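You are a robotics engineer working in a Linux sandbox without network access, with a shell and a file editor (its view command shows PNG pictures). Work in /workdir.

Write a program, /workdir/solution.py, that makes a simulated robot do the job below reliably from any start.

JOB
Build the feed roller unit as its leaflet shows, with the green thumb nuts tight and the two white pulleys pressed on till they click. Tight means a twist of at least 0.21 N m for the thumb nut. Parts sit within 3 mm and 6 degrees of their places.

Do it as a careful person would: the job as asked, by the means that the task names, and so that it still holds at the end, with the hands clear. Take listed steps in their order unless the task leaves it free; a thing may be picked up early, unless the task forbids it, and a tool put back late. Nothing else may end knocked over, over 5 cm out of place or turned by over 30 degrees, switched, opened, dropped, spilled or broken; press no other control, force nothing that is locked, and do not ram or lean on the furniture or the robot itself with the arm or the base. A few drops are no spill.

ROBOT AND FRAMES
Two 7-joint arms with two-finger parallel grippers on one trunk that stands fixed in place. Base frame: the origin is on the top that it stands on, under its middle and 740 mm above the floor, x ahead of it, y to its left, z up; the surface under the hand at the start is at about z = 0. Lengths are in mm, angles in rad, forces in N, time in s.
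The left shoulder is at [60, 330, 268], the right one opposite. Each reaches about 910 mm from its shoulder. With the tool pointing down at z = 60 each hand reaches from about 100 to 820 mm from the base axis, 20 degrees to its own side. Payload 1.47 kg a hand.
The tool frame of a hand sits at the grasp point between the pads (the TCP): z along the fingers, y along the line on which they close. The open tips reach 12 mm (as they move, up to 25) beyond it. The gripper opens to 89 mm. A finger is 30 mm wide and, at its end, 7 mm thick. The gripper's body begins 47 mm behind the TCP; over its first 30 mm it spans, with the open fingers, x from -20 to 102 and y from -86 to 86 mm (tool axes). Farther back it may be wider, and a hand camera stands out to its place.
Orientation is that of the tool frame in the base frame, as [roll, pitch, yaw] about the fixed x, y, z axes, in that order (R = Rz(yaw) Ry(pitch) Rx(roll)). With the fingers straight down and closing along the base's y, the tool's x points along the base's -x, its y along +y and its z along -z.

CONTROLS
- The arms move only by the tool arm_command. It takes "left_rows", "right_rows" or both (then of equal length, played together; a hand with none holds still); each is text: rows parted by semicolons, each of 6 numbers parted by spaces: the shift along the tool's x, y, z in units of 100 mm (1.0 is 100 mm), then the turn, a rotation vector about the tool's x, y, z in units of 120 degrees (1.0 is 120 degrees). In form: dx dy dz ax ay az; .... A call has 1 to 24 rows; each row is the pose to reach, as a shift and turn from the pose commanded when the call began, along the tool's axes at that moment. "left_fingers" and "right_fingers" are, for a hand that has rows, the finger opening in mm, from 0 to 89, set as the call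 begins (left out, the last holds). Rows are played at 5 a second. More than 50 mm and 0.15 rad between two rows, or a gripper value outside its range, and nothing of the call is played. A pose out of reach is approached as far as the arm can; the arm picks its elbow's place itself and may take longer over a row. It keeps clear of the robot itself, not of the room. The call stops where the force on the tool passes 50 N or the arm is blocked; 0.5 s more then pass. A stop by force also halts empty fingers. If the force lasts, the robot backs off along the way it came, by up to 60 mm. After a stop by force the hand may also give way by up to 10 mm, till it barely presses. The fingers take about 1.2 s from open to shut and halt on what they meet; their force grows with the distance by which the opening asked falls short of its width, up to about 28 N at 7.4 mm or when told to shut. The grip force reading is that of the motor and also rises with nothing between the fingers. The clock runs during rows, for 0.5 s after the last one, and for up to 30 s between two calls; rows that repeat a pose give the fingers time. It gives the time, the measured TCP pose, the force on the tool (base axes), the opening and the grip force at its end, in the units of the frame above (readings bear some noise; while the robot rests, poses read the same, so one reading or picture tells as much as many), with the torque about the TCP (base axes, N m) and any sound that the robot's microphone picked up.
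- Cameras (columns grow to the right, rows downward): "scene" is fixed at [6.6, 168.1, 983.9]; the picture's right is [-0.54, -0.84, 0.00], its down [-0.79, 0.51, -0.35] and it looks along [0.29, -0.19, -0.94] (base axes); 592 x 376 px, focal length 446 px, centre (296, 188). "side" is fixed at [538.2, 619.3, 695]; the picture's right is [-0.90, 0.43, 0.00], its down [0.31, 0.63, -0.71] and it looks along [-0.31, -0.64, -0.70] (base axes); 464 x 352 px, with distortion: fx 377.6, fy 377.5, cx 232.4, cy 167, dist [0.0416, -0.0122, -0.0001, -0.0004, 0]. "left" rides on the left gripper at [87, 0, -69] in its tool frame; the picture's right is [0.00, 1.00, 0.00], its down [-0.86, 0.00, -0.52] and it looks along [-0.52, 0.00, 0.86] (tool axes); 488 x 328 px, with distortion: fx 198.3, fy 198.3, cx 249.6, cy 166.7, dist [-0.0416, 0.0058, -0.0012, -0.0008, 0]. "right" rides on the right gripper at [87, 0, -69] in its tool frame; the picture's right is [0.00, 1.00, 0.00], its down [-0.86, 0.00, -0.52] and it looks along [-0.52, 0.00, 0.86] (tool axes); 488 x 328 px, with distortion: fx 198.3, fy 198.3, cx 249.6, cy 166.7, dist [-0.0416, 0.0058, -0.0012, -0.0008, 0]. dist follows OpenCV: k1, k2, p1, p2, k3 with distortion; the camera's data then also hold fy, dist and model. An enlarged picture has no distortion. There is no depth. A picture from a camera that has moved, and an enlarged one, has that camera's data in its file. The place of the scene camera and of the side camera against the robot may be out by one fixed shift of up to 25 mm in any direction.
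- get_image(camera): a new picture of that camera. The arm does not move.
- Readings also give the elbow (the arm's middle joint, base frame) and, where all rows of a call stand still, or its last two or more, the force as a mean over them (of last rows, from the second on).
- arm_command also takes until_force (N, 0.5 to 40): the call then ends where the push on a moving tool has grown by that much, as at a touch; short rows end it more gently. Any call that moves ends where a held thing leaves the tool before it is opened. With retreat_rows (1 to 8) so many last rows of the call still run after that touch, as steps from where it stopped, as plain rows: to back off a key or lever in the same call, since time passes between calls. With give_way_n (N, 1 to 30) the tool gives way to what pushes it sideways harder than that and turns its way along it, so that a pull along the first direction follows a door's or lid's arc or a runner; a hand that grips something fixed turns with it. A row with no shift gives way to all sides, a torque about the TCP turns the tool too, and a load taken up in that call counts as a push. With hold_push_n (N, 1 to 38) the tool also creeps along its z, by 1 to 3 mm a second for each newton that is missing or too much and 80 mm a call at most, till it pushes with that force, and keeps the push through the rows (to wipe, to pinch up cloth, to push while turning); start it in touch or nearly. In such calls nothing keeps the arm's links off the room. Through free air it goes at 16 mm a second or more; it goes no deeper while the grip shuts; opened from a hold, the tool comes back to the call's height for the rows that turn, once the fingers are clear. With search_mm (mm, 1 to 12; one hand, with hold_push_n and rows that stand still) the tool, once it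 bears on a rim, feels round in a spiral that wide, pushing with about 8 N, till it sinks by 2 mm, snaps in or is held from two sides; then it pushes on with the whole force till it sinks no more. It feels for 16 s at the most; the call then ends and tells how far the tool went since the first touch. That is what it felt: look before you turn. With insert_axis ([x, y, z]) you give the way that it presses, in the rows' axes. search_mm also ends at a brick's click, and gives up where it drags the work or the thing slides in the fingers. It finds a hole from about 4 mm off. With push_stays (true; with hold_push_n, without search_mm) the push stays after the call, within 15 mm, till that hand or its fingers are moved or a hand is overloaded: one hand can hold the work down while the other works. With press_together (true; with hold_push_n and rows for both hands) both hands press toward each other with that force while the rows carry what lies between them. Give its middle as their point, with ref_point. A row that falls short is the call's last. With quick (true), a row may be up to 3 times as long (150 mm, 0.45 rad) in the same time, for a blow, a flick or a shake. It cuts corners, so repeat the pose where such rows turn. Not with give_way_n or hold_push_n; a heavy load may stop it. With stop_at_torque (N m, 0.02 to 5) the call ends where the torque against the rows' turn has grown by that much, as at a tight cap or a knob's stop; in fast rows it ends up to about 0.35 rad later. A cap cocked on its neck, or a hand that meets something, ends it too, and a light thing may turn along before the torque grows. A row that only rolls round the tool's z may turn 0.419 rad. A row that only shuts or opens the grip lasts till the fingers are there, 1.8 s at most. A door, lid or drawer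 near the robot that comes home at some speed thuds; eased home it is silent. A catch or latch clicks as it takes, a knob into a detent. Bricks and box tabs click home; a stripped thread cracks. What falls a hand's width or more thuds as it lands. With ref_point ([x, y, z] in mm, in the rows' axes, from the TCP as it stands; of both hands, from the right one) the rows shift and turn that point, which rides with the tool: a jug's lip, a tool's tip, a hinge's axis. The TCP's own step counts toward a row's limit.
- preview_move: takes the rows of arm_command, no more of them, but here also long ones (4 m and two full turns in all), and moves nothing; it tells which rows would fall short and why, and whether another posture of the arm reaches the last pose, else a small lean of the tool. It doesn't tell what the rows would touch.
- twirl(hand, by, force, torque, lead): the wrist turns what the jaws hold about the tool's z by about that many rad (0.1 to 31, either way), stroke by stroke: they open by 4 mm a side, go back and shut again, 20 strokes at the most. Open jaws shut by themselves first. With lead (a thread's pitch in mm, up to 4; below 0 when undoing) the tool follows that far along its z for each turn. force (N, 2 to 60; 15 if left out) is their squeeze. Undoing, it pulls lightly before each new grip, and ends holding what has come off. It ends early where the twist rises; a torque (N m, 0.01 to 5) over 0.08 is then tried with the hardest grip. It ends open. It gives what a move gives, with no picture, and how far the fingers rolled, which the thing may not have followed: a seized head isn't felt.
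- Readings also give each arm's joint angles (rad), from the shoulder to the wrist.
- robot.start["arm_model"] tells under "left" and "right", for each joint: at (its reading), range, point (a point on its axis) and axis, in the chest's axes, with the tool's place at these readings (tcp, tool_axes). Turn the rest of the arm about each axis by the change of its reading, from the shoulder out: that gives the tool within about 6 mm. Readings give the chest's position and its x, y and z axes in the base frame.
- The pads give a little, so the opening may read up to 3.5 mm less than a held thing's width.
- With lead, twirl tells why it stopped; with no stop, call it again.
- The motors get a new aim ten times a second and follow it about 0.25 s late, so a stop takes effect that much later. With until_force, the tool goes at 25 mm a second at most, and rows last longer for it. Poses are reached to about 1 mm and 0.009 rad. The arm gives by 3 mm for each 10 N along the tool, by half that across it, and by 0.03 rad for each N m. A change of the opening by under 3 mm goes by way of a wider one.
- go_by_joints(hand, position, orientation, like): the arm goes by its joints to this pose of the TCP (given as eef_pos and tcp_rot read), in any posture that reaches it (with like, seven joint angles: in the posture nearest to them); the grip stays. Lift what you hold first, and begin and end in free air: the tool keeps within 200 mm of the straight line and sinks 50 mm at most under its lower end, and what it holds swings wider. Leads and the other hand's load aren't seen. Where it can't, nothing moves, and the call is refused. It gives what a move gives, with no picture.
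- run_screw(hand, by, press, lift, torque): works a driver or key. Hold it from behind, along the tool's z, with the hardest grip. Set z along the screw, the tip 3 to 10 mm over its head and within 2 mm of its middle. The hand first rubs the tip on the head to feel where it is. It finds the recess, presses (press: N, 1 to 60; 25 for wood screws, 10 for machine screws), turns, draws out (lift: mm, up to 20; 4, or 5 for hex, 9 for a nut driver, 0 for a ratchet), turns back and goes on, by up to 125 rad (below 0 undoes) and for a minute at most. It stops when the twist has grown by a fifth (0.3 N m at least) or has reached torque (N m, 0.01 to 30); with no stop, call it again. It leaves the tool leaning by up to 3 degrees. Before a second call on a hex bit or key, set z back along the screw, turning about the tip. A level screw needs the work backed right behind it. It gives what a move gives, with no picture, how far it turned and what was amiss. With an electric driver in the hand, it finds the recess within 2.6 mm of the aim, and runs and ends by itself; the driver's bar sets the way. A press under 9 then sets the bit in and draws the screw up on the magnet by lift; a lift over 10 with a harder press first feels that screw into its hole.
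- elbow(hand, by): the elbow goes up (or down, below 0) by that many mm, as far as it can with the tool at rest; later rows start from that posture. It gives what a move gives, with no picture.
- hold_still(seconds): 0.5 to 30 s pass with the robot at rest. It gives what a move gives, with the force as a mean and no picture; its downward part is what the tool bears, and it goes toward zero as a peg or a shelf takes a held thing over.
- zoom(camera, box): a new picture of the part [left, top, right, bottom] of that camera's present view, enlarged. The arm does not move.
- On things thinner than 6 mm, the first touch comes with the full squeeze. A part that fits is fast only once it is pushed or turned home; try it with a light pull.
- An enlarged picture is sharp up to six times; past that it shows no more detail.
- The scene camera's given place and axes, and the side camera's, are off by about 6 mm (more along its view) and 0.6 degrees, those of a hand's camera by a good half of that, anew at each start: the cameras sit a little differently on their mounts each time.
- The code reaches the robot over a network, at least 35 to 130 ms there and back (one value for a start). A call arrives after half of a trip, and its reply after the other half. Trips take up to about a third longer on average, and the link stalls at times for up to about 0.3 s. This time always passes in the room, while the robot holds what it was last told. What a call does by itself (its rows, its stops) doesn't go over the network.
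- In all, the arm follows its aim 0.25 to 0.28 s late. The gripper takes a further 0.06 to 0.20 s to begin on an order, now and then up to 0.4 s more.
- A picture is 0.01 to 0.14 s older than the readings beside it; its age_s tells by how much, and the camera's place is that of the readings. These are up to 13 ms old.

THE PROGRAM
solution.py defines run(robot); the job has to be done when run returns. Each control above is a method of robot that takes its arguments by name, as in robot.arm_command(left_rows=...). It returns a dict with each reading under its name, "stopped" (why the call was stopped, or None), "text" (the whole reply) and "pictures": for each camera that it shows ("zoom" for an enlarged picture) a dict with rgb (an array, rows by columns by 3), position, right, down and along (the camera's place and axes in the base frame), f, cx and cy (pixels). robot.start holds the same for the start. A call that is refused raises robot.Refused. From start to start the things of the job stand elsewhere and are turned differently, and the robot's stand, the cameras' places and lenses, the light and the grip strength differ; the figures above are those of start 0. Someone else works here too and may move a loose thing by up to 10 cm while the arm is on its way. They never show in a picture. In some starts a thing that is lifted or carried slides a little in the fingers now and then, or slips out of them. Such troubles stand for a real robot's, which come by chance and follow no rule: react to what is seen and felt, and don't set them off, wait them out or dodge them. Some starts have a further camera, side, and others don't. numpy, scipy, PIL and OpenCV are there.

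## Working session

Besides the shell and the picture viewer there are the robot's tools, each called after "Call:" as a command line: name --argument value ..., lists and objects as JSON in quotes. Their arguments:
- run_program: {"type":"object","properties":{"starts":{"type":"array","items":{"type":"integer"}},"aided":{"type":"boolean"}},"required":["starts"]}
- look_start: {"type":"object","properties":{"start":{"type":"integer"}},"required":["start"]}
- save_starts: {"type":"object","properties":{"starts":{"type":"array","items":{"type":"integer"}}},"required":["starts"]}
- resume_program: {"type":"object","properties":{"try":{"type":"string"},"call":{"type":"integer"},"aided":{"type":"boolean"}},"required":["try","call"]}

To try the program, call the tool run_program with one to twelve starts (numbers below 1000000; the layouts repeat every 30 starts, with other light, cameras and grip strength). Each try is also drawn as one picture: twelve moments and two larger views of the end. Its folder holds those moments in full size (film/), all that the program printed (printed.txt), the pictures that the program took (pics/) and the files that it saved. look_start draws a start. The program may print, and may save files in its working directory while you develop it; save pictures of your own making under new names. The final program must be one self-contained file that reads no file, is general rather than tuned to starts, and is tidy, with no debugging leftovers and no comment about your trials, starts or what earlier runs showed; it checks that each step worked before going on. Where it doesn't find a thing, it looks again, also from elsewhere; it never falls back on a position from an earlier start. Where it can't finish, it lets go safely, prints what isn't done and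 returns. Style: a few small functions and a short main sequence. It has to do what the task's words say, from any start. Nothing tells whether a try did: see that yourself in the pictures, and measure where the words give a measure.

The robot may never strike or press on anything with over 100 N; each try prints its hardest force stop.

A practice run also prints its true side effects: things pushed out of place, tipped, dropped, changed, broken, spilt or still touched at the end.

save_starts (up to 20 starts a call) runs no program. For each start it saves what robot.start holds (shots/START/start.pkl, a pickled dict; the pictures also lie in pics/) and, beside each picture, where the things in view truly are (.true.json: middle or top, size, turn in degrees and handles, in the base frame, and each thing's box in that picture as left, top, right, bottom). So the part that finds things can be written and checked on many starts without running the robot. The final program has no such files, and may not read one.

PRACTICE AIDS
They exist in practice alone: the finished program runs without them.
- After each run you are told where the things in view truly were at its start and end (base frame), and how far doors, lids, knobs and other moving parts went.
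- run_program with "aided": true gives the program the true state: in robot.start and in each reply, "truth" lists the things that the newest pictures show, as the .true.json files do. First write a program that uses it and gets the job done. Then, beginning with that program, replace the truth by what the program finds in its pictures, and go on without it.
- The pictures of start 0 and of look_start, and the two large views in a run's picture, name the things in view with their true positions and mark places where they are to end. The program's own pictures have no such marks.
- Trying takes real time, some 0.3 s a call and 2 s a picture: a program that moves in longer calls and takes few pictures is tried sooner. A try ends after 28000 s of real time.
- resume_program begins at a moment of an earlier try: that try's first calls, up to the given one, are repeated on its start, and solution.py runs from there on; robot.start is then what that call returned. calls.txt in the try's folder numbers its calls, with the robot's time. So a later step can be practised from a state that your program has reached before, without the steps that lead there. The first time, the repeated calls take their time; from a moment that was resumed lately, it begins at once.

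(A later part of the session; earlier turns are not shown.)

```bash
cd /workdir; wc src/*; cat src/10_head* src/20_parts* src/70_main*
```

```text
  134   566  4199 src/10_head.py
  147  1139  8402 src/20_parts.py
  194  1187 10202 src/30_vision.py
  202  1497 11429 src/35_find.py
  165  1095  8651 src/40_arm.py
  106   844  5815 src/45_grasp.py
  339  2160 17673 src/50_bench.py
  378  2345 19546 src/60_work.py
   11    34   338 src/70_main.py
 1676 10867 86255 total
"""Builds the feed roller unit.

Both hand cameras are calibrated on the base plate and survey the bench. Each
part is then measured from close by, stood upright if need be, carried over,
measured again in the fingers, fitted by touch and checked where it sits.
Lengths are in mm, angles in rad, forces in N.
"""
from collections import Counter, namedtuple
from contextlib import suppress
from functools import lru_cache
from itertools import product

import cv2
import numpy as np
from scipy.optimize import least_squares
from scipy.spatial.transform import Rotation

X, Y, Z = np.eye(3)
DEG = np.pi / 180
LEVEL = X + Y
FLIP = np.diag([1.0, -1.0, -1.0])
WRIST = 247.0


# ---------------------------------------------------------------- geometry

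class Pose(namedtuple("Pose", "p R")):
    """A place and a rotation matrix; a @ b is the pose b, given in a's frame."""

    def __matmul__(self, other):
        return Pose(self.p + self.R @ other.p, self.R @ other.R)

    def inverse(self):
        return Pose(-self.R.T @ self.p, self.R.T)

    def moved(self, shift):
        return Pose(self.p + shift, self.R)

    def carry(self, points):
        return self.p + points @ self.R.T

    @property
    def axis(self):
        return self.R[:, 2]


def unit(v):
    return v / (np.linalg.norm(v, axis=-1, keepdims=True) + 1e-12)


def apart(a, b):
    """The level distance between places."""
    return np.linalg.norm((a - b) * LEVEL, axis=-1)


def spin(vector):
    return cv2.Rodrigues(np.asarray(vector, float))[0]


def turn_between(start, end):
    """The rotation vector, in base axes, that takes one orientation to another."""
    return Rotation.from_matrix(end @ start.T).as_rotvec()


def heading(angle):
    return np.array([np.cos(angle), np.sin(angle), 0.0])


def bearing(v):
    return np.arctan2(v[1], v[0])


def wrap(angle):
    return (angle + np.pi) % (2 * np.pi) - np.pi


def tilt_of(axis):
    return np.arccos(np.clip(axis[2], -1, 1))


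def leaning(azimuth, tilt):
    """The orientation whose z leans by tilt toward azimuth."""
    return spin(Z * azimuth) @ spin(Y * tilt)


def pointing_down(yaw, pitch=0.0):
    """The tool's orientation with its camera side toward yaw, raised by pitch."""
    return leaning(yaw, -pitch) @ FLIP


def more_upright(pose, most):
    """The tool's pose, turned about the wrist till it leans by no more than most, at the same height."""
    R = spin(unit(np.cross(Z, pose.axis)) * max(0, tilt_of(-pose.axis) - most)) @ pose.R
    return Pose(pose.p + WRIST * (R[:, 2] - pose.axis) * LEVEL, R)


def spread(reach, step):
    return np.arange(-(reach // step), reach // step + 1) * step


def grid(*ranges):
    return np.stack(np.meshgrid(*ranges, indexing="ij"), -1).reshape(-1, len(ranges))


def circle(radius, centre, count):
    """Points of a level circle, each followed by its tangent."""
    angle = (np.arange(count) + 0.5) * 2 * np.pi / count
    c, s, zero = np.cos(angle), np.sin(angle), np.zeros(count)
    return np.c_[centre + radius * np.c_[c, s, zero], -s, c, zero]


def segment(start, end, count):
    """Points of a straight edge, each followed by its tangent."""
    start, end = np.asarray(start, float), np.asarray(end, float)
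    share = (np.arange(count)[:, None] + 0.5) / count
    return np.c_[start + share * (end - start), np.tile(unit(end - start), (count, 1))]


class Block(namedtuple("Block", "centre half top yaw radius slope", defaults=(0.0, 0.0, 0.0))):
    """An obstacle: a rounded rectangle on the bench, with a top that may rise along its x."""

    def offsets(self, points):
        """How far points lie beside the block, and how far over its top."""
        dx, dy = points[..., 0] - self.centre[0], points[..., 1] - self.centre[1]
        c, s = np.cos(self.yaw), np.sin(self.yaw)
        x, y = c * dx + s * dy, c * dy - s * dx
        beside = np.hypot((np.abs(x) - self.half[0]).clip(0), (np.abs(y) - self.half[1]).clip(0)) - self.radius
        return beside, points[..., 2] - self.top - self.slope * (x + self.half[0]).clip(0, 2 * self.half[0])

    def gap(self, points):
        beside, over = self.offsets(points)
        return np.maximum(beside, over * 2 / (1 + 2 * self.slope))


# ------------------------------------------------------------------- parts

class Round:
    """A turned part: cylinders (radius, length) from foot to top, about its middle."""

    rolls, handholds = np.arange(0, 360, 12) * DEG, (0.0,)

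    def __init__(self, name, steps, bore=0.0, hub=0.0, chamfer=0.7, reversible=False):
        self.name, self.reversible = name, reversible
        self.length = sum(length for _, length in steps)
        self.radius = max(radius for radius, _ in steps)
        levels = np.cumsum([0] + [length for _, length in steps]) - self.length / 2
        self.steps = np.c_[[radius for radius, _ in steps], levels[:-1], levels[1:]]
        rims = [(r, z, inward) for r, low, high in self.steps for z, inward in ((low, chamfer), (high, -chamfer))]
        rims += [(r, side * self.length / 2, -side * inward) for r, inward in ((bore, chamfer), (hub, 0)) if r
                 for side in (-1, 1)]
        self.rims = np.vstack([np.c_[circle(r, Z * z, count), np.full(count, inward)]
                               for r, z, inward in rims for count in [int(14 + 1.6 * r)]])
        self.width, self.least_width, self.long = 2 * self.radius, 2 * self.radius, self.length > 50
        low, high = self.waist = self.steps[self.steps[:, 0].argmax(), 1:]
        self.skin = np.vstack([circle(0.85 * self.radius, Z * z, 16)[:, :3] for z in np.linspace(low + 1, high - 1, 4)])
        self.corners = grid([-1, 1], [-1, 1], [-1, 1]) * (self.radius, self.radius, self.length / 2)

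    def outline(self, eye):
        """The rims and flanks seen from eye, as points and tangents in the part's frame."""
        foreshortening = np.linalg.norm(np.cross(self.rims[:, 3:6], unit(eye)), axis=1)
        edges = [self.rims[np.arange(len(self.rims)) * 0.618 % 1 < foreshortening]]
        for (radius, low, high), side in product(self.steps, (-1, 1)):
            foot = radius * heading(bearing(eye) + side * np.arccos(radius / max(np.hypot(*eye[:2]), radius)))
            count = min(int((high - low) * np.hypot(*unit(eye)[:2]) / 2.2), 16)
            edges.append(np.c_[segment(foot + Z * low, foot + Z * high, count), np.zeros(count)])
        edges = np.vstack(edges)
        edges = edges[~self.hides(edges[:, :3], eye)]
        return edges[:, :3] + edges[:, 6:] * Z, edges[:, 3:6]

    def hides(self, points, eye):
        ray, hidden = eye - points, np.zeros(len(points), bool)
        nearest = -(points[:, :2] * ray[:, :2]).sum(1) / (ray[:, :2] ** 2).sum(1)
        for radius, low, high in self.steps:
            ends = np.array([low + 0.1, high - 0.1]) - points[:, 2:]
            first, last = np.sort(ends / (ray[:, 2:] + 1e-9)).clip(0, 1).T
            passing = points[:, :2] + nearest.clip(first, last)[:, None] * ray[:, :2]
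            hidden |= (last > first) & (np.hypot(*passing.T) < radius - 0.1)
        return hidden

    def depth(self, R):
        """How far the part reaches below its middle when turned by R."""
        rise = R[2, 2]
        return (self.steps[:, :1] * np.sqrt(max(1 - rise ** 2, 0)) - self.steps[:, 1:] * rise).max()

    def block(self, pose):
        half = (np.hypot(*pose.axis[:2]) * self.length / 2, 0)
        return Block(pose.p, half, pose.p[2] + self.depth(-pose.R), bearing(pose.axis), self.radius)


class Plate:
    """A flat bar with holes (place along x, radius), about its middle; only a loose one is seen from all sides."""

    rolls, handholds, reversible, long = (0.0, np.pi), spread(36, 9), True, False

    def __init__(self, name, size, holes=(), loose=False):
        self.name, self.size = name, np.array(size, float)
        self.width, self.length, self.waist = size[1], size[2], (-size[2] / 2, size[2] / 2)
        self.corners, self.least_width = self.size / 2 * grid([-1, 1], [-1, 1], [-1, 1]), self.width
        face = self.corners[[1, 5, 7, 3]]
        self.rim = np.vstack([segment(face[k - 1], face[k], 16 + 14 * (k % 2)) for k in range(4)])
        edges = np.vstack([self.rim] + [circle(r, X * x + Z * (size[2] / 2 - 0.7), 20) for x, r in holes])
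        self.edges = np.vstack([edges, edges * (1, 1, -1, 1, 1, 1)]) if loose else edges

    def outline(self, eye):
        """The edges of the faces that are turned toward eye, as points and tangents in the plate's frame."""
        points, half = self.edges[:, :3], self.size / 2
        seen = ((np.abs(points) > half - 0.8) & (np.sign(points) * eye > half)).any(1)
        return points[seen], self.edges[seen, 3:]

    def depth(self, R):
        return np.abs(R[2]) @ self.size / 2

    def block(self, pose):
        yaw = bearing(pose.R[:, 0])
        return Block(pose.p, np.abs(spin(-Z * yaw) @ pose.R) @ self.size / 2, pose.p[2] + self.depth(pose.R), yaw)


class Leaning(Plate):
    """The upright bar that a part fills when it is rolled about its x. A plate let go at its slant falls flat."""

    handholds, reversible, slant = (0.0,), False, np.eye(3)

    def __init__(self, part, roll):
        self.part, self.turn, steep = part, spin(X * roll), abs(roll) > 55 * DEG
        super().__init__(part.name, np.abs(self.turn) @ np.ptp(part.corners, axis=0))
        self.least_width = part.length
        if isinstance(part, Round):
            self.waist = part.steps[:, 0].min() * np.array([-1, 1])
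        else:
            self.handholds, self.slant = spread(78, 6), spin(X * 35 * DEG * steep)
            self.waist = self.waist if steep else (-self.length / 2, part.length - self.length / 2)

    def outline(self, eye):
        return [vectors @ self.turn.T for vectors in self.part.outline(eye @ self.turn)]


class Frame(namedtuple("Frame", "lower upper lift")):
    """Two plates, one lifted over the other, about the lower one's middle."""

    def outline(self, eye):
        below, above = self.lower.rim, self.upper.rim + np.r_[Z * self.lift, 0 * Z]
        passing = below[:, :3] + (eye - below[:, :3]) * self.lift / (eye[2] - below[0, 2])
        edges = np.vstack([below[(np.abs(passing) > self.upper.size / 2 + 3)[:, :2].any(1)], above])
        return edges[:, :3], edges[:, 3:]


SHAFT_X, STUD_X, STUD_TOP, UNIT_TOP, SLOPE = 17.0, 66.0, 127.0, 122.0, 1.45
BASE = Plate("base plate", (180, 80, 16), [(-SHAFT_X, 7.15), (SHAFT_X, 7.15)])
TOP = Plate("top plate", (164, 40, 10), [(-STUD_X, 4.4), (-SHAFT_X, 7.15), (SHAFT_X, 7.15), (STUD_X, 4.4)], True)
FRAME = Frame(BASE, TOP, 101.0)
PAD = Plate("pad", (225, 150, 8))
RACK = Plate("pin rack", (84, 84, 15))
BUSH = Round("bronze bush", [(7, 9.5), (11, 9)], bore=4.15)
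SHAFT = Round("roller shaft", [(4, 17), (5, 77), (4, 22), (3, 14)], chamfer=0.5)
ROLLER = Round("feed roller", [(15, 22)], bore=5.2, hub=9.5, chamfer=1.0, reversible=True)
SLEEVE = Round("short sleeve", [(9, 30)], bore=5.2, reversible=True)
PILLAR = Round("long pillar", [(8, 88)], bore=4.3, reversible=True)
NUT = Round("thumb nut", [(9, 6), (14.8, 10)], bore=4.1, chamfer=0.6)
PULLEY = Round("pulley", [(13, 14)], bore=3.0, chamfer=0.2, reversible=True)

# The leaflet's steps: the part, its places along the base plate, the height of its middle
# over the base plate's top when it is home, and the height at which its foot first engages.
Step = namedtuple("Step", "shape places middle mouth")
ON_SHAFTS, ON_STUDS = (SHAFT_X, -SHAFT_X), (STUD_X, -STUD_X)
STEPS = [Step(BUSH, ON_SHAFTS, -0.25, 0), Step(SHAFT, ON_SHAFTS, 57, 9), Step(ROLLER, ON_SHAFTS, 20, 122),
         Step(SLEEVE, ON_SHAFTS, 46, 122), Step(ROLLER, ON_SHAFTS, 72, 122), Step(PILLAR, ON_STUDS, 44, 111),
         Step(TOP, (0.0,), 93, 111), Step(NUT, ON_STUDS, 106, 111), Step(BUSH, ON_SHAFTS, 97.75, 122),
         Step(PULLEY, ON_SHAFTS, 115, 122)]
ORDER = [(step, x) for step in STEPS for x in step.places]
KIT = Counter(step.shape for step, _ in ORDER)

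# What the robot reports when a part has come fast.
FAST = {NUT: "torque asked for", PULLEY: "snap"}

# Lowest and highest tint against the bench (log red/green, log green/blue), and log brightness against the surround.
TINTS = {BASE: ((-0.7, -0.15), (-0.17, 0.17)), TOP: ((-2, -2), (-0.2, -0.18)), PAD: ((-0.05, 0.1), (0.45, 0.8)),
         BUSH: ((-0.05, 0.1), (0.6, 1.6)), ROLLER: ((0.25, 0.1), (2, 2)), SLEEVE: ((-0.2, -0.3), (0.25, 0.25)),
         NUT: ((-3, 0.1), (-0.25, 2)), PULLEY: ((-0.15, -0.15), (0.2, 0.2)),
         PILLAR: ((-0.2, -0.3), (0.3, 0.45)), SHAFT: ((-0.2, -0.3), (0.35, 0.6))}
TINTS[RACK] = TINTS[PAD]
SHADES = {SLEEVE: (-9, -0.25), PULLEY: (0, 9)}

def run(robot):
    bench = Bench(robot)
    fitter = Fitter(bench)
    try:
        bench.take_stock()
        for step, x in ORDER:
            fitter.install(step, x)
    except Stuck as reason:
        print(f"Given up: {reason}. Not fitted:", ", ".join(step.shape.name for step, _ in ORDER[len(bench.done):]))
    fitter.withdraw()
```

```bash
cd /workdir; cat src/35_find* src/50_bench*
```

```text
# ------------------------------------------------------------ finding things

def ground_map(height):
    """The bench as a grid of points 2 mm apart at that height; x runs down the rows."""
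    x, y = np.meshgrid(np.arange(-150, 760, 2.0), np.arange(-1000, 1100, 2.0), indexing="ij")
    return np.dstack([x, y, np.full_like(x, height)])


def peaks(image, floor, size):
    """The pixels (column, row) that pass the floor and top their surroundings."""
    tops = (image > floor) & (image == cv2.dilate(image, np.ones((size, size))))
    return cv2.connectedComponentsWithStats(cv2.dilate(tops.astype(np.uint8), np.ones((5, 5))))[3][1:]


def overhead(views, height):
    """The survey pictures pieced together, as if seen from far above."""
    points = ground_map(height)
    rgb, least = np.zeros(points.shape, np.float32), np.full(points.shape[:2], 0.99)
    for view in views:
        offside = np.abs(2 * view.project(points) / view.rgb.shape[1::-1] - 1).max(-1)
        rgb[offside < least] = view.colour(points)[offside < least]
        least = np.minimum(least, offside)
    picture = dict(rgb=rgb, f=5e4, cx=0.5, cy=0.5, position=points[0, 0] + 1e5 * Z, right=Y, down=X, along=-Z)
    return View(picture, 1e5, np.zeros(6), np.ones(3))


def plates(views, shape, near=None, floor=0.3):
    """Where plates of that outline and colour lie, the likeliest first."""
    view, points, (length, width, _) = overhead(views, shape.length), ground_map(shape.length), shape.size
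    coloured = suits(view.tint(points), shape) & (near is None or apart(points, near) < 450)
    share = cv2.GaussianBlur(coloured.astype(np.float32), (0, 0), width / 6)
    shifts, fits = grid(spread(length / 3, 2), spread(length / 3, 2), [0]), []
    for place in view.on_plane(peaks(share, floor, 41), shape.length):
        poses = [Pose(place * (1, 1, 0.5), spin(Z * yaw)) for yaw in np.arange(0, np.pi, 7 / length)]
        for _, pose, score in scan([view], shape, poses, shifts)[:3]:
            fits.append(Fit(shape, pose, score * view.likeness(shape, pose)))
    return [fit for fit in distinct(fits, 140) if fit.score > floor]


def leaflets(views):
    """The sloping leaflets as blocks, each told by the long white margin at its foot, with bare bench before it."""
    points = ground_map(0.0)
    found = np.zeros(points.shape[:2], np.uint8)
    for view in views:
        tint = view.tint(points).astype(np.float32)
        light = cv2.blur(tint[..., 2], (5, 1))
        white = view.shows(points) & (np.abs(tint[..., :2]) < 0.18).all(-1)
        found |= np.all([np.roll(white, rows, 0) for rows in (0, 3, 6, 9)], 0) & (light > np.roll(light, 3, 0) + 0.22)
    found = cv2.morphologyEx(found, cv2.MORPH_OPEN, np.ones((1, 15)))
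    found = cv2.morphologyEx(found, cv2.MORPH_CLOSE, np.ones((3, 25)))
    blocks = []
    _, _, boxes, middles = cv2.connectedComponentsWithStats(found)
    for (column, _, width, _, _), (_, row) in zip(boxes[1:], middles[1:]):
        foot = points[int(row), column + width // 2] - 4 * X
        if foot[0] > 300 and width > 150 and all(block.gap(foot) > 0 for block in blocks):
            blocks.append(Block(foot + 95 * X, (95, width + 2), 0.0, slope=SLOPE))
    return blocks


def salience(view):
    """How much each pixel stands out from nearly all that lies a small part's size away."""
    image = np.sqrt(cv2.medianBlur(view.rgb, 11).astype(np.float32))
    around = [cv2.warpAffine(image, np.c_[np.eye(2), shift], image.shape[1::-1], borderMode=cv2.BORDER_REPLICATE)
              for shift in circle(24 * view.f / view.eye[2], 0, 16)[:, :2]]
    return cv2.GaussianBlur(np.sort(np.linalg.norm(around - image, axis=-1), axis=0)[2], (0, 0), 6)


def in_the_open(view, pixel, solids):
    """Whether the view shows the bench, and none of the solids, at that pixel."""
    ray = view.on_plane(pixel, np.arange(6.0, 260, 4)[:, None])
    return all(block.gap(ray).min() > 2 for block in solids)


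def sightings(view, shapes, solids):
    """The standing parts and the short lying ones that a survey picture seems to show."""
    striking, fits = np.maximum(salience(view), 10 * view.news), []
    pixels = [pixel for pixel in peaks(striking, 1.0, 15) if in_the_open(view, pixel, solids)]
    for pixel, shape in product(pixels, shapes):
        strength, news = (cv2.getRectSubPix(image, (1, 1), pixel).item() for image in (striking, view.news))
        kinds = [((0,) if shape.reversible or shape.long else (0, 180), 13), ((90,), 5)]
        for tilts, reach in kinds[:2 - shape.long]:
            shifts = grid(spread(reach, 0.8), spread(reach, 0.8), [0.0])
            if suits(view.tint(view.on_plane(pixel, 10.0) + shifts[None]), shape).mean() > 0.1:
                poses = [pose.moved(view.on_plane(pixel, spot[2]) - spot)
                         for pose in resting(shape, (0, 0), PAD.length / 2, tilts, 24)
                         for spot in pose.carry(Z * spread(shape.length / 2, 22)[:, None])]
                _, pose, score = scan([view], shape, poses, shifts)[0]
                fits.append(Fit(shape, pose, (score + news / 3) * min(1, strength / 2.5) * view.likeness(shape, pose)))
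    return fits


def rods(view, shapes, solids):
    """The long parts that seem to lie along the straight edges in a survey picture."""
    edges = np.uint8((np.linalg.norm(view.field, axis=2) > 0.6) & (view.tensor[..., ::2].sum(2) > 0.25))
    lines, fits = cv2.HoughLinesP(edges, 1, DEG, 35, minLineLength=40, maxLineGap=8), []
    for ends in () if lines is None else lines.reshape(-1, 2, 2):
        if in_the_open(view, ends.mean(0), solids):
            start, end = view.on_plane(ends, 12.0)
            for shape in shapes:
                poses = [Pose((start + end) / 2, leaning(bearing(end - start) + turn + flip, 90 * DEG))
                         for turn in spread(0.07, 0.02) for flip in (0, np.pi)]
                shifts = grid([0.0], spread(10, 1.0), spread(50, 1.0)) @ poses[0].R.T
                fits.append(scan([view], shape, poses, shifts)[0])
    return fits


def polish(views, shape, pose, give):
    """The fit at a nearly right pose, which may turn by about give; it scores by outline, colour and likelihood."""
    for _ in range(2):
        _, pose, score = refine(views, shape, pose, (2, 2, 2, give, give, give))
    sunk = max(0, shape.depth(pose.R) - pose.p[2] - 3)
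    likeness = max(view.likeness(shape, pose) for view in views)
    return Fit(shape, pose, score * (0.8 + 0.2 * likeness) - give / 5 - sunk / 20)


def settle(views, shape, pose, give):
    """The fit nearest to a rough pose."""
    for reach in (4, 1.6):
        pose = scan(views, shape, [pose], grid(*[spread(reach, reach / 4)] * 3))[0].pose
    return polish(views, shape, pose, give)


def identify_rod(views, shape, hint):
    """Fits of a long part that lies or leans along a hint. Its gleams look like edges, so it is nudged about."""
    shifts = grid(spread(40, 1.0), spread(12, 0.6), np.arange(-2, 18, 1.3)) @ spin(Z * bearing(hint.axis)).T
    fits = []
    for tilts in ((90,), (68, 74, 80, 85, 95, 100, 106, 112)):
        poses = [Pose(hint.p * LEVEL + Z * shape.depth(R), R) for turn, tilt in product(spread(0.12, 0.025), tilts)
                 for R in [leaning(bearing(hint.axis) + turn, tilt * DEG)]]
        fits += [polish(views, shape, fit.pose, 0.12) for fit in scan(views, shape, poses, shifts)[:11]]
    slides = [Pose(Z * along, end) for along, end in product(spread(27, 3), [np.eye(3), FLIP][:2 - shape.reversible])]
    nudges = [Pose(shift, spin(Y * turn))
              for shift, turn in product(grid((-3, 0, 3), spread(3, 1.5), [0]), (-0.05, 0, 0.05))]
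    for changes in (slides, nudges) * 2:
        start = best(fits).pose
        fits += [polish(views, shape, start @ change, 0.12) for change in changes]
    return fits


def identify(views, shape, hint, toppled):
    """Fits of the part to close views of a hint: standing on either end, or else toppled."""
    shifts, give = grid(spread(16, 0.8), spread(16, 0.8), spread(4, 1.3)), 0.12 if toppled else 0.01
    if not toppled:
        ends, reach = (0,) if shape.reversible else (0, 180), 32 if shape.long else 16
        shifts = grid(spread(reach, 0.8), spread(reach, 0.8), spread(4, 1.3))
        kinds = [[pose for support in (1, 9, 17) for pose in resting(shape, hint.p, support, ends, 1)]]
    elif shape.long:
        return identify_rod(views, shape, hint) if abs(hint.axis[2]) < 0.5 else []
    elif max(suits(view.tint(hint.p + shifts[None, ::7]), shape).mean() for view in views) > 0.05:
        slants = (15, 30, 45, 65) + (() if shape.reversible else (115, 150, 165))
        kinds = [[pose for support in (1, 9, 17) for pose in resting(shape, hint.p, support, tilts, turns)]
                 for tilts, turns in (((90,), 60), (slants, 24))]
    else:
        kinds = []
    return [settle(views, shape, fit.pose, give) for poses in kinds for fit in scan(views, shape, poses, shifts)[:12]]


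def identify_plate(views, shape, hint, toppled):
    """Fits of a plate to close views of a hint: lying flat, or else propped up in any way."""
    if max(view.likeness(shape, hint) for view in views) < 0.1:
        return []
    yaw, poses = bearing(hint.R[:, 0]), []
    tilts = grid(np.arange(-80, 91, 10), (-12, -6, 0, 6, 12)) if toppled else [(0, 0)]
    for (roll, pitch), turn in product(tilts, spread(0.13, 0.03 if toppled else 0.015)):
        R = leaning(yaw + turn, pitch * DEG) @ spin(X * roll * DEG)
        poses.append(Pose(hint.p * LEVEL + Z * shape.depth(R), R))
    reach, give = (28, 0.12) if toppled else (16, 0.05)
    shifts = grid(spread(reach, 0.8), spread(reach, 0.8), np.arange(-2, 12, 1.5))
    return [settle(views, shape, fit.pose, give) for fit in scan(views, shape, poses, shifts)[:5 + 20 * toppled]]


def in_fingers(view, shape, pose, tool):
    """The fit of a held part as it was gripped, or slid and turned between the pads if that is clearly better."""
    axes, pivot, sight = tool.R, Pose(tool.carry(Z * 20), tool.R), unit(pose.p - view.eye)
    still = best(refine([view], shape, pose.moved(axes @ shift), (2, 0.5, 0, 0.003, 0.02, 0.003), axes)
                 for shift in grid(spread(3, 1.5), spread(3, 0.5), [0]))
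    poses = [pivot @ Pose(shift, spin(Y * turn)) @ pivot.inverse() @ pose for turn in spread(0.28, 0.035)
             for shift in grid(spread(6, 3), [(still.pose.p - pose.p) @ axes[:, 1]], spread(6, 3))]
    fits = [still]
    for rough in scan([view], shape, poses, grid(spread(1.5, 0.5), spread(0.5, 0.5), [0]) @ axes.T)[:40]:
        _, slid, score = refine([view], shape, rough.pose, (2, 0.5, 2, 0.003, 0.04, 0.003), axes)
        doubt = (1.2 + 0.45 * abs((slid.p - still.pose.p) @ sight)) / max(shape.length, 16)
        fits.append(Fit(shape, slid, score - 0.04 - doubt - np.linalg.norm(slid.axis - pose.axis) / 10))
    return best(fits)


def best(fits):
    return max(fits, key=lambda fit: fit.score, default=Fit(None, None, 0.0))


def sprawls(fit):
    """Whether this is a part that covers a long stretch of the bench."""
    return fit.shape is TOP or fit.shape.long and abs(fit.pose.axis[2]) < 0.5


def distinct(fits, distance=15.0):
    """The best fit at each place, the best first."""
    kept = []
    for fit in sorted(fits, key=lambda fit: -fit.score):
        if all(apart(fit.pose.p, other.pose.p) > distance or sprawls(fit) != sprawls(other) for other in kept):
            kept.append(fit)
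    return kept

# ------------------------------------------------------------------- bench

SURVEY = [(400, 850), (130, 760), (400, 600), (60, 520), (400, 350), (190, 330), (400, 110), (110, 130)]
PARKING = [(110.0, 810.0, 400.0), (130.0, 680.0, 400.0), (350.0, 600.0, 420.0)]
KIT_REACH, SEARCH_REACH, BENCH_BACK = 385, 530, -75
HOLDERS = {SHAFT: 12, PILLAR: 4}  # the radius of the socket or peg that a standing long part leaves behind
TALL_THINGS = Block((300, 0), (300, 1000), 200)


def without(fits, fit):
    return [other for other in fits if fit is None or (other.pose.p != fit.pose.p).any()]


def size_of(shape):
    """How much of the scene a close picture of the part should take in."""
    return 130 if isinstance(shape, Plate) else max(60, shape.length)


def seat_on(base, step, x):
    """Where a part belongs on a base plate with that pose."""
    return Pose(base.carry(np.array([x, 0, BASE.length / 2 + step.middle])), base.R)


def entry(step):
    """How far over its seat a part first engages."""
    return step.mouth - step.middle + step.shape.length / 2


def leeway(step):
    """How far over its seat a part may be let go and still get home."""
    return 0 if step.shape in FAST else entry(step) - 7


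def on_unit(views, base, step, x):
    """The fit of a part at its seat, or anywhere over it if that is clearly better; a shaft may lean."""
    shape, foot, fits = step.shape, Pose(base.carry(X * x), base.R), []
    poses = [foot @ Pose(0 * X, spin(lean)) @ foot.inverse() @ seat_on(base, step, x)
             for lean in grid(*[spread(0.031 * (x in ON_SHAFTS), 0.015)] * 2, [0])]
    for heights, give, doubt in ((spread(1.5, 0.7), 0.5, 0), (np.arange(2.8, entry(step) + 12, 0.7), 2, 0.06)):
        for rough in scan(views, shape, poses, grid(spread(0.9, 0.8), spread(0.9, 0.8), heights))[:4]:
            _, pose, score = refine(views, shape, rough.pose, (1, 1, give, 0.01, 0.01, 0.005))
            likeness = max(view.likeness(shape, pose) for view in views) if shape in SHADES else 1
            fits.append(Fit(shape, pose, score * (0.8 + 0.2 * likeness) - doubt))
    return best(fits)


class Bench:
    """The arms, what is known to stand around them, and safe ways of moving and looking."""

    def __init__(self, robot):
        self.arms, self.active = [Arm(robot, "left"), Arm(robot, "right")], None
        self.base, self.tiles, self.fixtures = None, [], [TALL_THINGS]
        self.loose, self.done, self.hints, self.refuted = [], [], [], []

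    def fitted(self):
        return [Fit(step.shape, seat_on(self.base, step, x), 1.0) for step, x in self.done]

    def things(self, but=None):
        """All that stands on the bench, as blocks."""
        blocks = [fit.shape.block(fit.pose) for fit in without(self.loose + self.fitted() + self.hints, but)]
        if self.base is not None:
            blocks += [Block(self.base.carry(X * x), (0, 0), STUD_TOP, radius=4) for x in ON_STUDS]
            blocks.append(BASE.block(self.base))
        return self.fixtures + blocks

    def blocks(self, but=None):
        return self.things(but) + BOUNDS + COLUMNS

    def safe_height(self, arm, target):
        """The height of the TCP at which the hand and its load clear everything on the way."""
        ends = [more_upright(pose, 0.4).p - arm.shoulder for pose in (arm.aim, target)]
        way = [arm.shoulder * LEVEL + radius * heading(azimuth) for radius, azimuth in
               np.linspace(*[(np.hypot(*end[:2]), bearing(end)) for end in ends], 12)]
        way += [arm.aim.p * LEVEL, target.p * LEVEL]
        points = np.vstack([arm.hull(60) @ more_upright(pose, lean).R.T
                            for pose in (arm.aim, target) for lean in (0, 2)])
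        points = np.vstack([points @ spin(Z * k * np.pi / 5) for k in range(10)]) + np.array(way)[:, None]
        height = 100 - points[..., 2].min()
        for beside, over in (block.offsets(points) for block in self.things()):
            height = max(height, 50 - over[beside < 45].min(initial=np.inf))
        return height

    def perches(self, arm, pose, height):
        """Poses at that height with a straight, free way to the pose: first the one right over it."""
        top, options = pose.moved(Z * max(height - pose.p[2], 0)), []
        yield top
        for reach, k in product((60, 130) if height > pose.p[2] + 10 else (), range(8)):
            perch = top.moved(reach * heading(k * np.pi / 4))
            way = placed(arm.hull(15), [pose.moved((perch.p - pose.p) * share) for share in (1, 0.8, 0.6, 0.4, 0.2)])
            room = min(apart(perch.p, place) for place in (*SHOULDERS, 0 * X))
            near = crowding(way, self.things() + BOUNDS) + np.minimum(crowding(way, COLUMNS), 10)
            options.append((near.mean() + reach / 100 + 400 / room, perch))
        yield from (perch for _, perch in easiest(arm, options)[:5])

    def rise(self, arm, height):
        return arm.aim.p[2] > height - 5 or any(map(arm.move, self.perches(arm, arm.aim, height)))

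    def travel(self, arm, target):
        """Rises, swings over and comes down to the target; tells whether the arm got there."""
        if self.active not in (None, arm):
            self.park(self.active)
        self.active = arm
        height = self.safe_height(arm, target)
        return (self.rise(arm, height) and any(map(arm.swing, self.perches(arm, target, height)))
                and (height <= target.p[2] or arm.move(target, 20)))

    def park(self, arm):
        """Takes the arm out to its own side."""
        self.rise(arm, 330)
        places = (np.array([x, y * arm.sign, z]) for x, y, z in PARKING)
        if not any(arm.swing(Pose(place, pointing_down(1.4 * arm.sign))) for place in places):
            raise Trouble(f"the {arm.side} arm cannot get out of the way")
        self.active = None

    def ready_arms(self):
        return [arm for arm in self.arms if arm.base is not None]

    def handiest(self, place):
        """The arm that looks best at that place."""
        def cost(arm):
            away = apart(place, arm.shoulder)
            return max(300 - away, 0, 3 * (away - 520)) + away / 10 - 60 * (arm is self.active)

        return min(self.ready_arms(), key=cost)

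    def clear_sights(self, arm, eye, point):
        options = arm.sights(eye, point)
        if not options:
            return []
        near = crowding(placed(arm.hull(20), [pose for _, pose in options]), self.blocks())
        return [option for option, cost in zip(options, near) if cost < 0.5]

    def observe(self, arm, point, offset, size):
        """A picture of the point from about that offset, or from the nearest place that the arm can take."""
        for k in range(6):
            eye = point + offset + Z * 15 * k
            out = (eye - arm.shoulder) * LEVEL
            eye += unit(out) * np.clip(450 - np.linalg.norm(out), -45 * k, 45 * k)
            for _, pose in sorted(self.clear_sights(arm, eye, point), key=lambda option: option[0])[:2]:
                if self.travel(arm, pose):
                    return [arm.look(point, size)]
        return []

    def overlook(self, arm, place, offset=0.0):
        """A survey picture of the bench round that place."""
        out = (place - arm.shoulder) * LEVEL
        away = np.linalg.norm(out)
        return self.observe(arm, place, offset + Z * 500 + unit(out) * (np.clip(away, 330, 560) - away), 380)

    def calibrate(self, arm):
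        """Views the base plate in as many different ways as the arm allows, and fits the camera to them."""
        middle = self.base.p
        eyes = [middle + Z * 280 + 140 * heading(k * np.pi / 4) for k in range(8)] + [middle + Z * 290]
        poses = [pose for eye in eyes for _, pose in self.clear_sights(arm, eye, middle) if arm.strain(pose) < 1.5]
        if len(poses) < 20:
            return
        traits = np.array([np.r_[pose.R[:, 0], 2 * pose.axis, 3 * unit((pose @ arm.mount).inverse().carry(middle))]
                           for pose in poses])
        novelty, chosen = np.linalg.norm(traits - traits.mean(0), axis=1), []
        for _ in range(9):
            chosen.append(poses[novelty.argmax()])
            likeness = np.linalg.norm(traits - traits[novelty.argmax()], axis=1)
            novelty = np.minimum(novelty + 9 * (len(chosen) == 1), likeness)
        chosen.sort(key=lambda pose: arm.posture(pose)[6])
        views = [arm.look(middle, 190) for pose in chosen if self.travel(arm, pose)]
        if len(views) > 5:
            error, fit = calibrate(views, self.base)
            if fit.score > 0.45:
                arm.error, arm.base, self.base = error, fit.pose, fit.pose

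    def survey_spots(self):
        return [(arm, np.array([x, y * arm.sign, 0.0])) for arm in self.arms for x, y in SURVEY]

    def survey(self, offset):
        """Maps the bench, calibrates the cameras and takes stock of the parts."""
        tiles = {}
        for arm in self.arms:
            tiles[arm] = [view for owner, spot in self.survey_spots() if owner is arm
                          for view in self.overlook(arm, spot, offset)]
            arm.grey = bench_colour(tiles[arm])
            for view in tiles[arm]:
                view.grey = arm.grey
        views = self.tiles = sum(tiles.values(), [])
        self.base = best(plates(views, BASE)).pose
        if self.base is None:
            raise Trouble("the base plate is not to be seen")
        boards = leaflets(views)
        self.fixtures = boards + [Block(self.base.p + 60 * X, (130, 330), 142)]
        for arm in self.arms[::-1]:
            self.calibrate(arm)
            for view in tiles[arm]:
                view.correct(arm.error)
        if not self.ready_arms():
            raise Trouble("the base plate cannot be measured")
        pads = [pad.pose for pad in plates(views, PAD, self.base.p)[:2]]
        racks = [rack.pose for rack in plates(views, RACK, self.base.p) if rack.score > 0.55]
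        self.fixtures = [*boards, *map(PAD.block, pads), *map(RACK.block, racks),
                         *(Block(rack.p, (31, 31), 55, bearing(rack.R[:, 0])) for rack in racks)]
        self.follow(self.corner_hints(pads))
        hints = distinct([hint for view in views for hint in self.hints_in(view)])
        hints = [hint for hint in hints if abs(hint.pose.p[1] - self.base.p[1]) < KIT_REACH]
        self.follow(hints + self.plate_hints(views))

    def take_stock(self):
        """Surveys the bench, from other places too if need be."""
        for offset in (0 * X, 110 * Y, -110 * X):
            try:
                for arm in self.arms:
                    self.park(arm)
                self.survey(offset)
                return self.search(None)
            except Trouble as trouble:
                print(trouble)
        raise Stuck("the bench could not be surveyed")

    def track(self, arm, views):
        """Follows the base plate, should these views show that it has shifted; gives how far."""
        for reach, turns in ((20, spread(0.2, 0.02)), (110, spread(0.8, 0.02))):
            poses = [Pose(arm.base.p, spin(Z * turn) @ arm.base.R) for turn in turns]
            shifts = grid(spread(reach, 0.8), spread(reach, 0.8), [0.0])
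            fit = best(refine(views, shape, scan(views, shape, poses, shifts)[0].pose, (2, 2, 0, 0, 0, 0.02))
                       for shape in (BASE, FRAME))
            shift = apart(fit.pose.carry(BASE.corners), arm.base.carry(BASE.corners)).max()
            if fit.score > 0.35:
                change = fit.pose @ arm.base.inverse()
                for each in self.ready_arms() if shift > 1.0 else ():
                    self.base = each.base = change @ each.base
                return shift
        return 0.0

    def inspect(self, arm, step, x, enough):
        """Measures the base plate anew; gives the part's fit on or over its seat, if it scores enough."""
        wide, close = [], []
        for along in (0, 70, -50):
            seat = seat_on(arm.base, step, x)
            for side in (1, -1):
                offset = seat.R @ (along * np.sign(x or side), side * 110, 290 - seat.p[2] / 2)
                for view in self.observe(arm, seat.p, offset, size_of(step.shape) + 25):
                    close.append(view)
                    wide.append(arm.look(arm.base.p, 200))
            if len(close) > 1 and self.track(arm, wide) > 12:
                wide, close = [], []
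            if len(close) > 1:
                fit = on_unit(close, arm.base, step, x)
                if fit.score > enough:
                    return fit
        return None

    # ------------------------------------------------------- keeping stock

    def corner_hints(self, pads):
        """The long parts stand in corners of the pads, the shafts on the side of the base plate."""
        hints = []
        for pad, x, y in product(pads, (-90, 90), (-56, 56)):
            corner = pad.carry(np.array([x, y, PAD.length / 2]))
            shape = SHAFT if abs(corner[1] - self.base.p[1]) < abs(pad.p[1] - self.base.p[1]) else PILLAR
            hints.append(Fit(shape, Pose(corner + Z * shape.length / 2, np.eye(3)), corner[0] / 1000))
        return hints

    def missing(self):
        return KIT - Counter(fit.shape for fit in self.loose + self.fitted())

    def hints_in(self, view):
        """What a survey picture shows of the missing turned parts."""
        shapes = [shape for shape in self.missing() if shape is not TOP]
        solids = [block for block in self.blocks() if block.radius or block.slope or block.top > 30]
        hints = sightings(view, shapes, solids) + rods(view, [shape for shape in shapes if shape.long], solids)
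        return [hint for hint in hints if hint.score > 0.15 and hint.pose.p[0] > BENCH_BACK
                and abs(hint.pose.p[1] - self.base.p[1]) < SEARCH_REACH]

    def plate_hints(self, views):
        hints = plates(views, TOP, self.base.p, 0.15) if views and TOP in self.missing() else []
        return [hint for hint in hints if all(block.gap(hint.pose.p) > 0 for block in self.fixtures if block.slope)]

    def known(self, fit):
        """Whether that place has been accounted for."""
        others = self.loose + self.fitted() + [other for other in self.refuted if other.shape is fit.shape]
        return any(apart(fit.pose.p, other.pose.p) < 9 for other in others if sprawls(other) == sprawls(fit))

    def follow(self, hints):
        """Looks closely at the likeliest hints till nothing is missing or none is left."""
        hints = sorted(hints, key=lambda hint: -hint.score)
        while True:
            hints = [hint for hint in hints if not self.known(hint)]
            self.hints = [hint for shape, count in self.missing().items()
                          for hint in [hint for hint in hints if hint.shape is shape][:count]]
            if not self.hints:
                return
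            here = self.active.aim.p if self.active else self.base.p
            hint = min(self.hints,
                       key=lambda hint: (self.handiest(hint.pose.p) is not self.active, apart(hint.pose.p, here)))
            part = self.examine(hint)
            if part and not self.known(part):
                self.loose.append(part)
                if part.shape in HOLDERS and tilt_of(part.pose.axis) < 0.1:
                    self.fixtures.append(Block(part.pose.p, (0, 0), 25, radius=HOLDERS[part.shape]))
            else:
                self.refuted.append(hint)
            hints = without(hints, hint)

    def examine(self, hint):
        """The missing part that close views show at a hint, if any."""
        place, views = hint.pose.p, []
        arm = self.handiest(place)
        out = unit((place - arm.shoulder) * LEVEL)
        shapes = [shape for shape in self.missing() if shape is not TOP and shape.long == hint.shape.long]
        size = 170 if hint.shape is TOP else max(80, hint.shape.length * (0.9 + 0.3 * np.hypot(*hint.pose.axis[:2])))
        for way, enough in ((np.cross(Z, out), 0.62), (out, 0.5)):
            for side in (1, -1):
                views += self.observe(arm, place, Z * (265 - place[2] / 2) + 75 * side * way, size)
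            if len(views) < 2:
                continue
            if hint.shape is TOP:
                part = best(identify_plate(views, TOP, hint.pose, way is out))
            else:
                part = best(fit for shape in shapes for toppled in {False, way is out}
                            for fit in identify(views, shape, hint.pose, toppled))
            if part.score > enough - 0.06 * (part.shape is not None and sprawls(part)):
                return part
        return None

    def search(self, last_seen):
        """Looks for missing parts: where one was last seen, where the bench has changed, then from other sides."""
        self.refuted = []
        self.follow([last_seen] if last_seen else [])
        place = (last_seen.pose if last_seen else self.base).p
        spots = sorted(self.survey_spots(), key=lambda spot: apart(spot[1], place))
        for offset, spared in ((0, 0), (110, KIT_REACH), (-110, KIT_REACH)):
            faint, views, self.refuted = [], [], []
            for arm, spot in spots:
                if self.missing() and apart(spot, self.base.p) < 700:
                    for view in self.overlook(arm, spot, offset * Y):
                        views.append(view)
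                        self.follow(self.plate_hints(views))
                        view.forget(self.tiles, Block(self.base.p * Y, (700, spared), 0))
                        faint = distinct(faint + self.hints_in(view))
                        self.follow([hint for hint in faint if hint.score > 0.3])
            self.follow(faint[:12])
```

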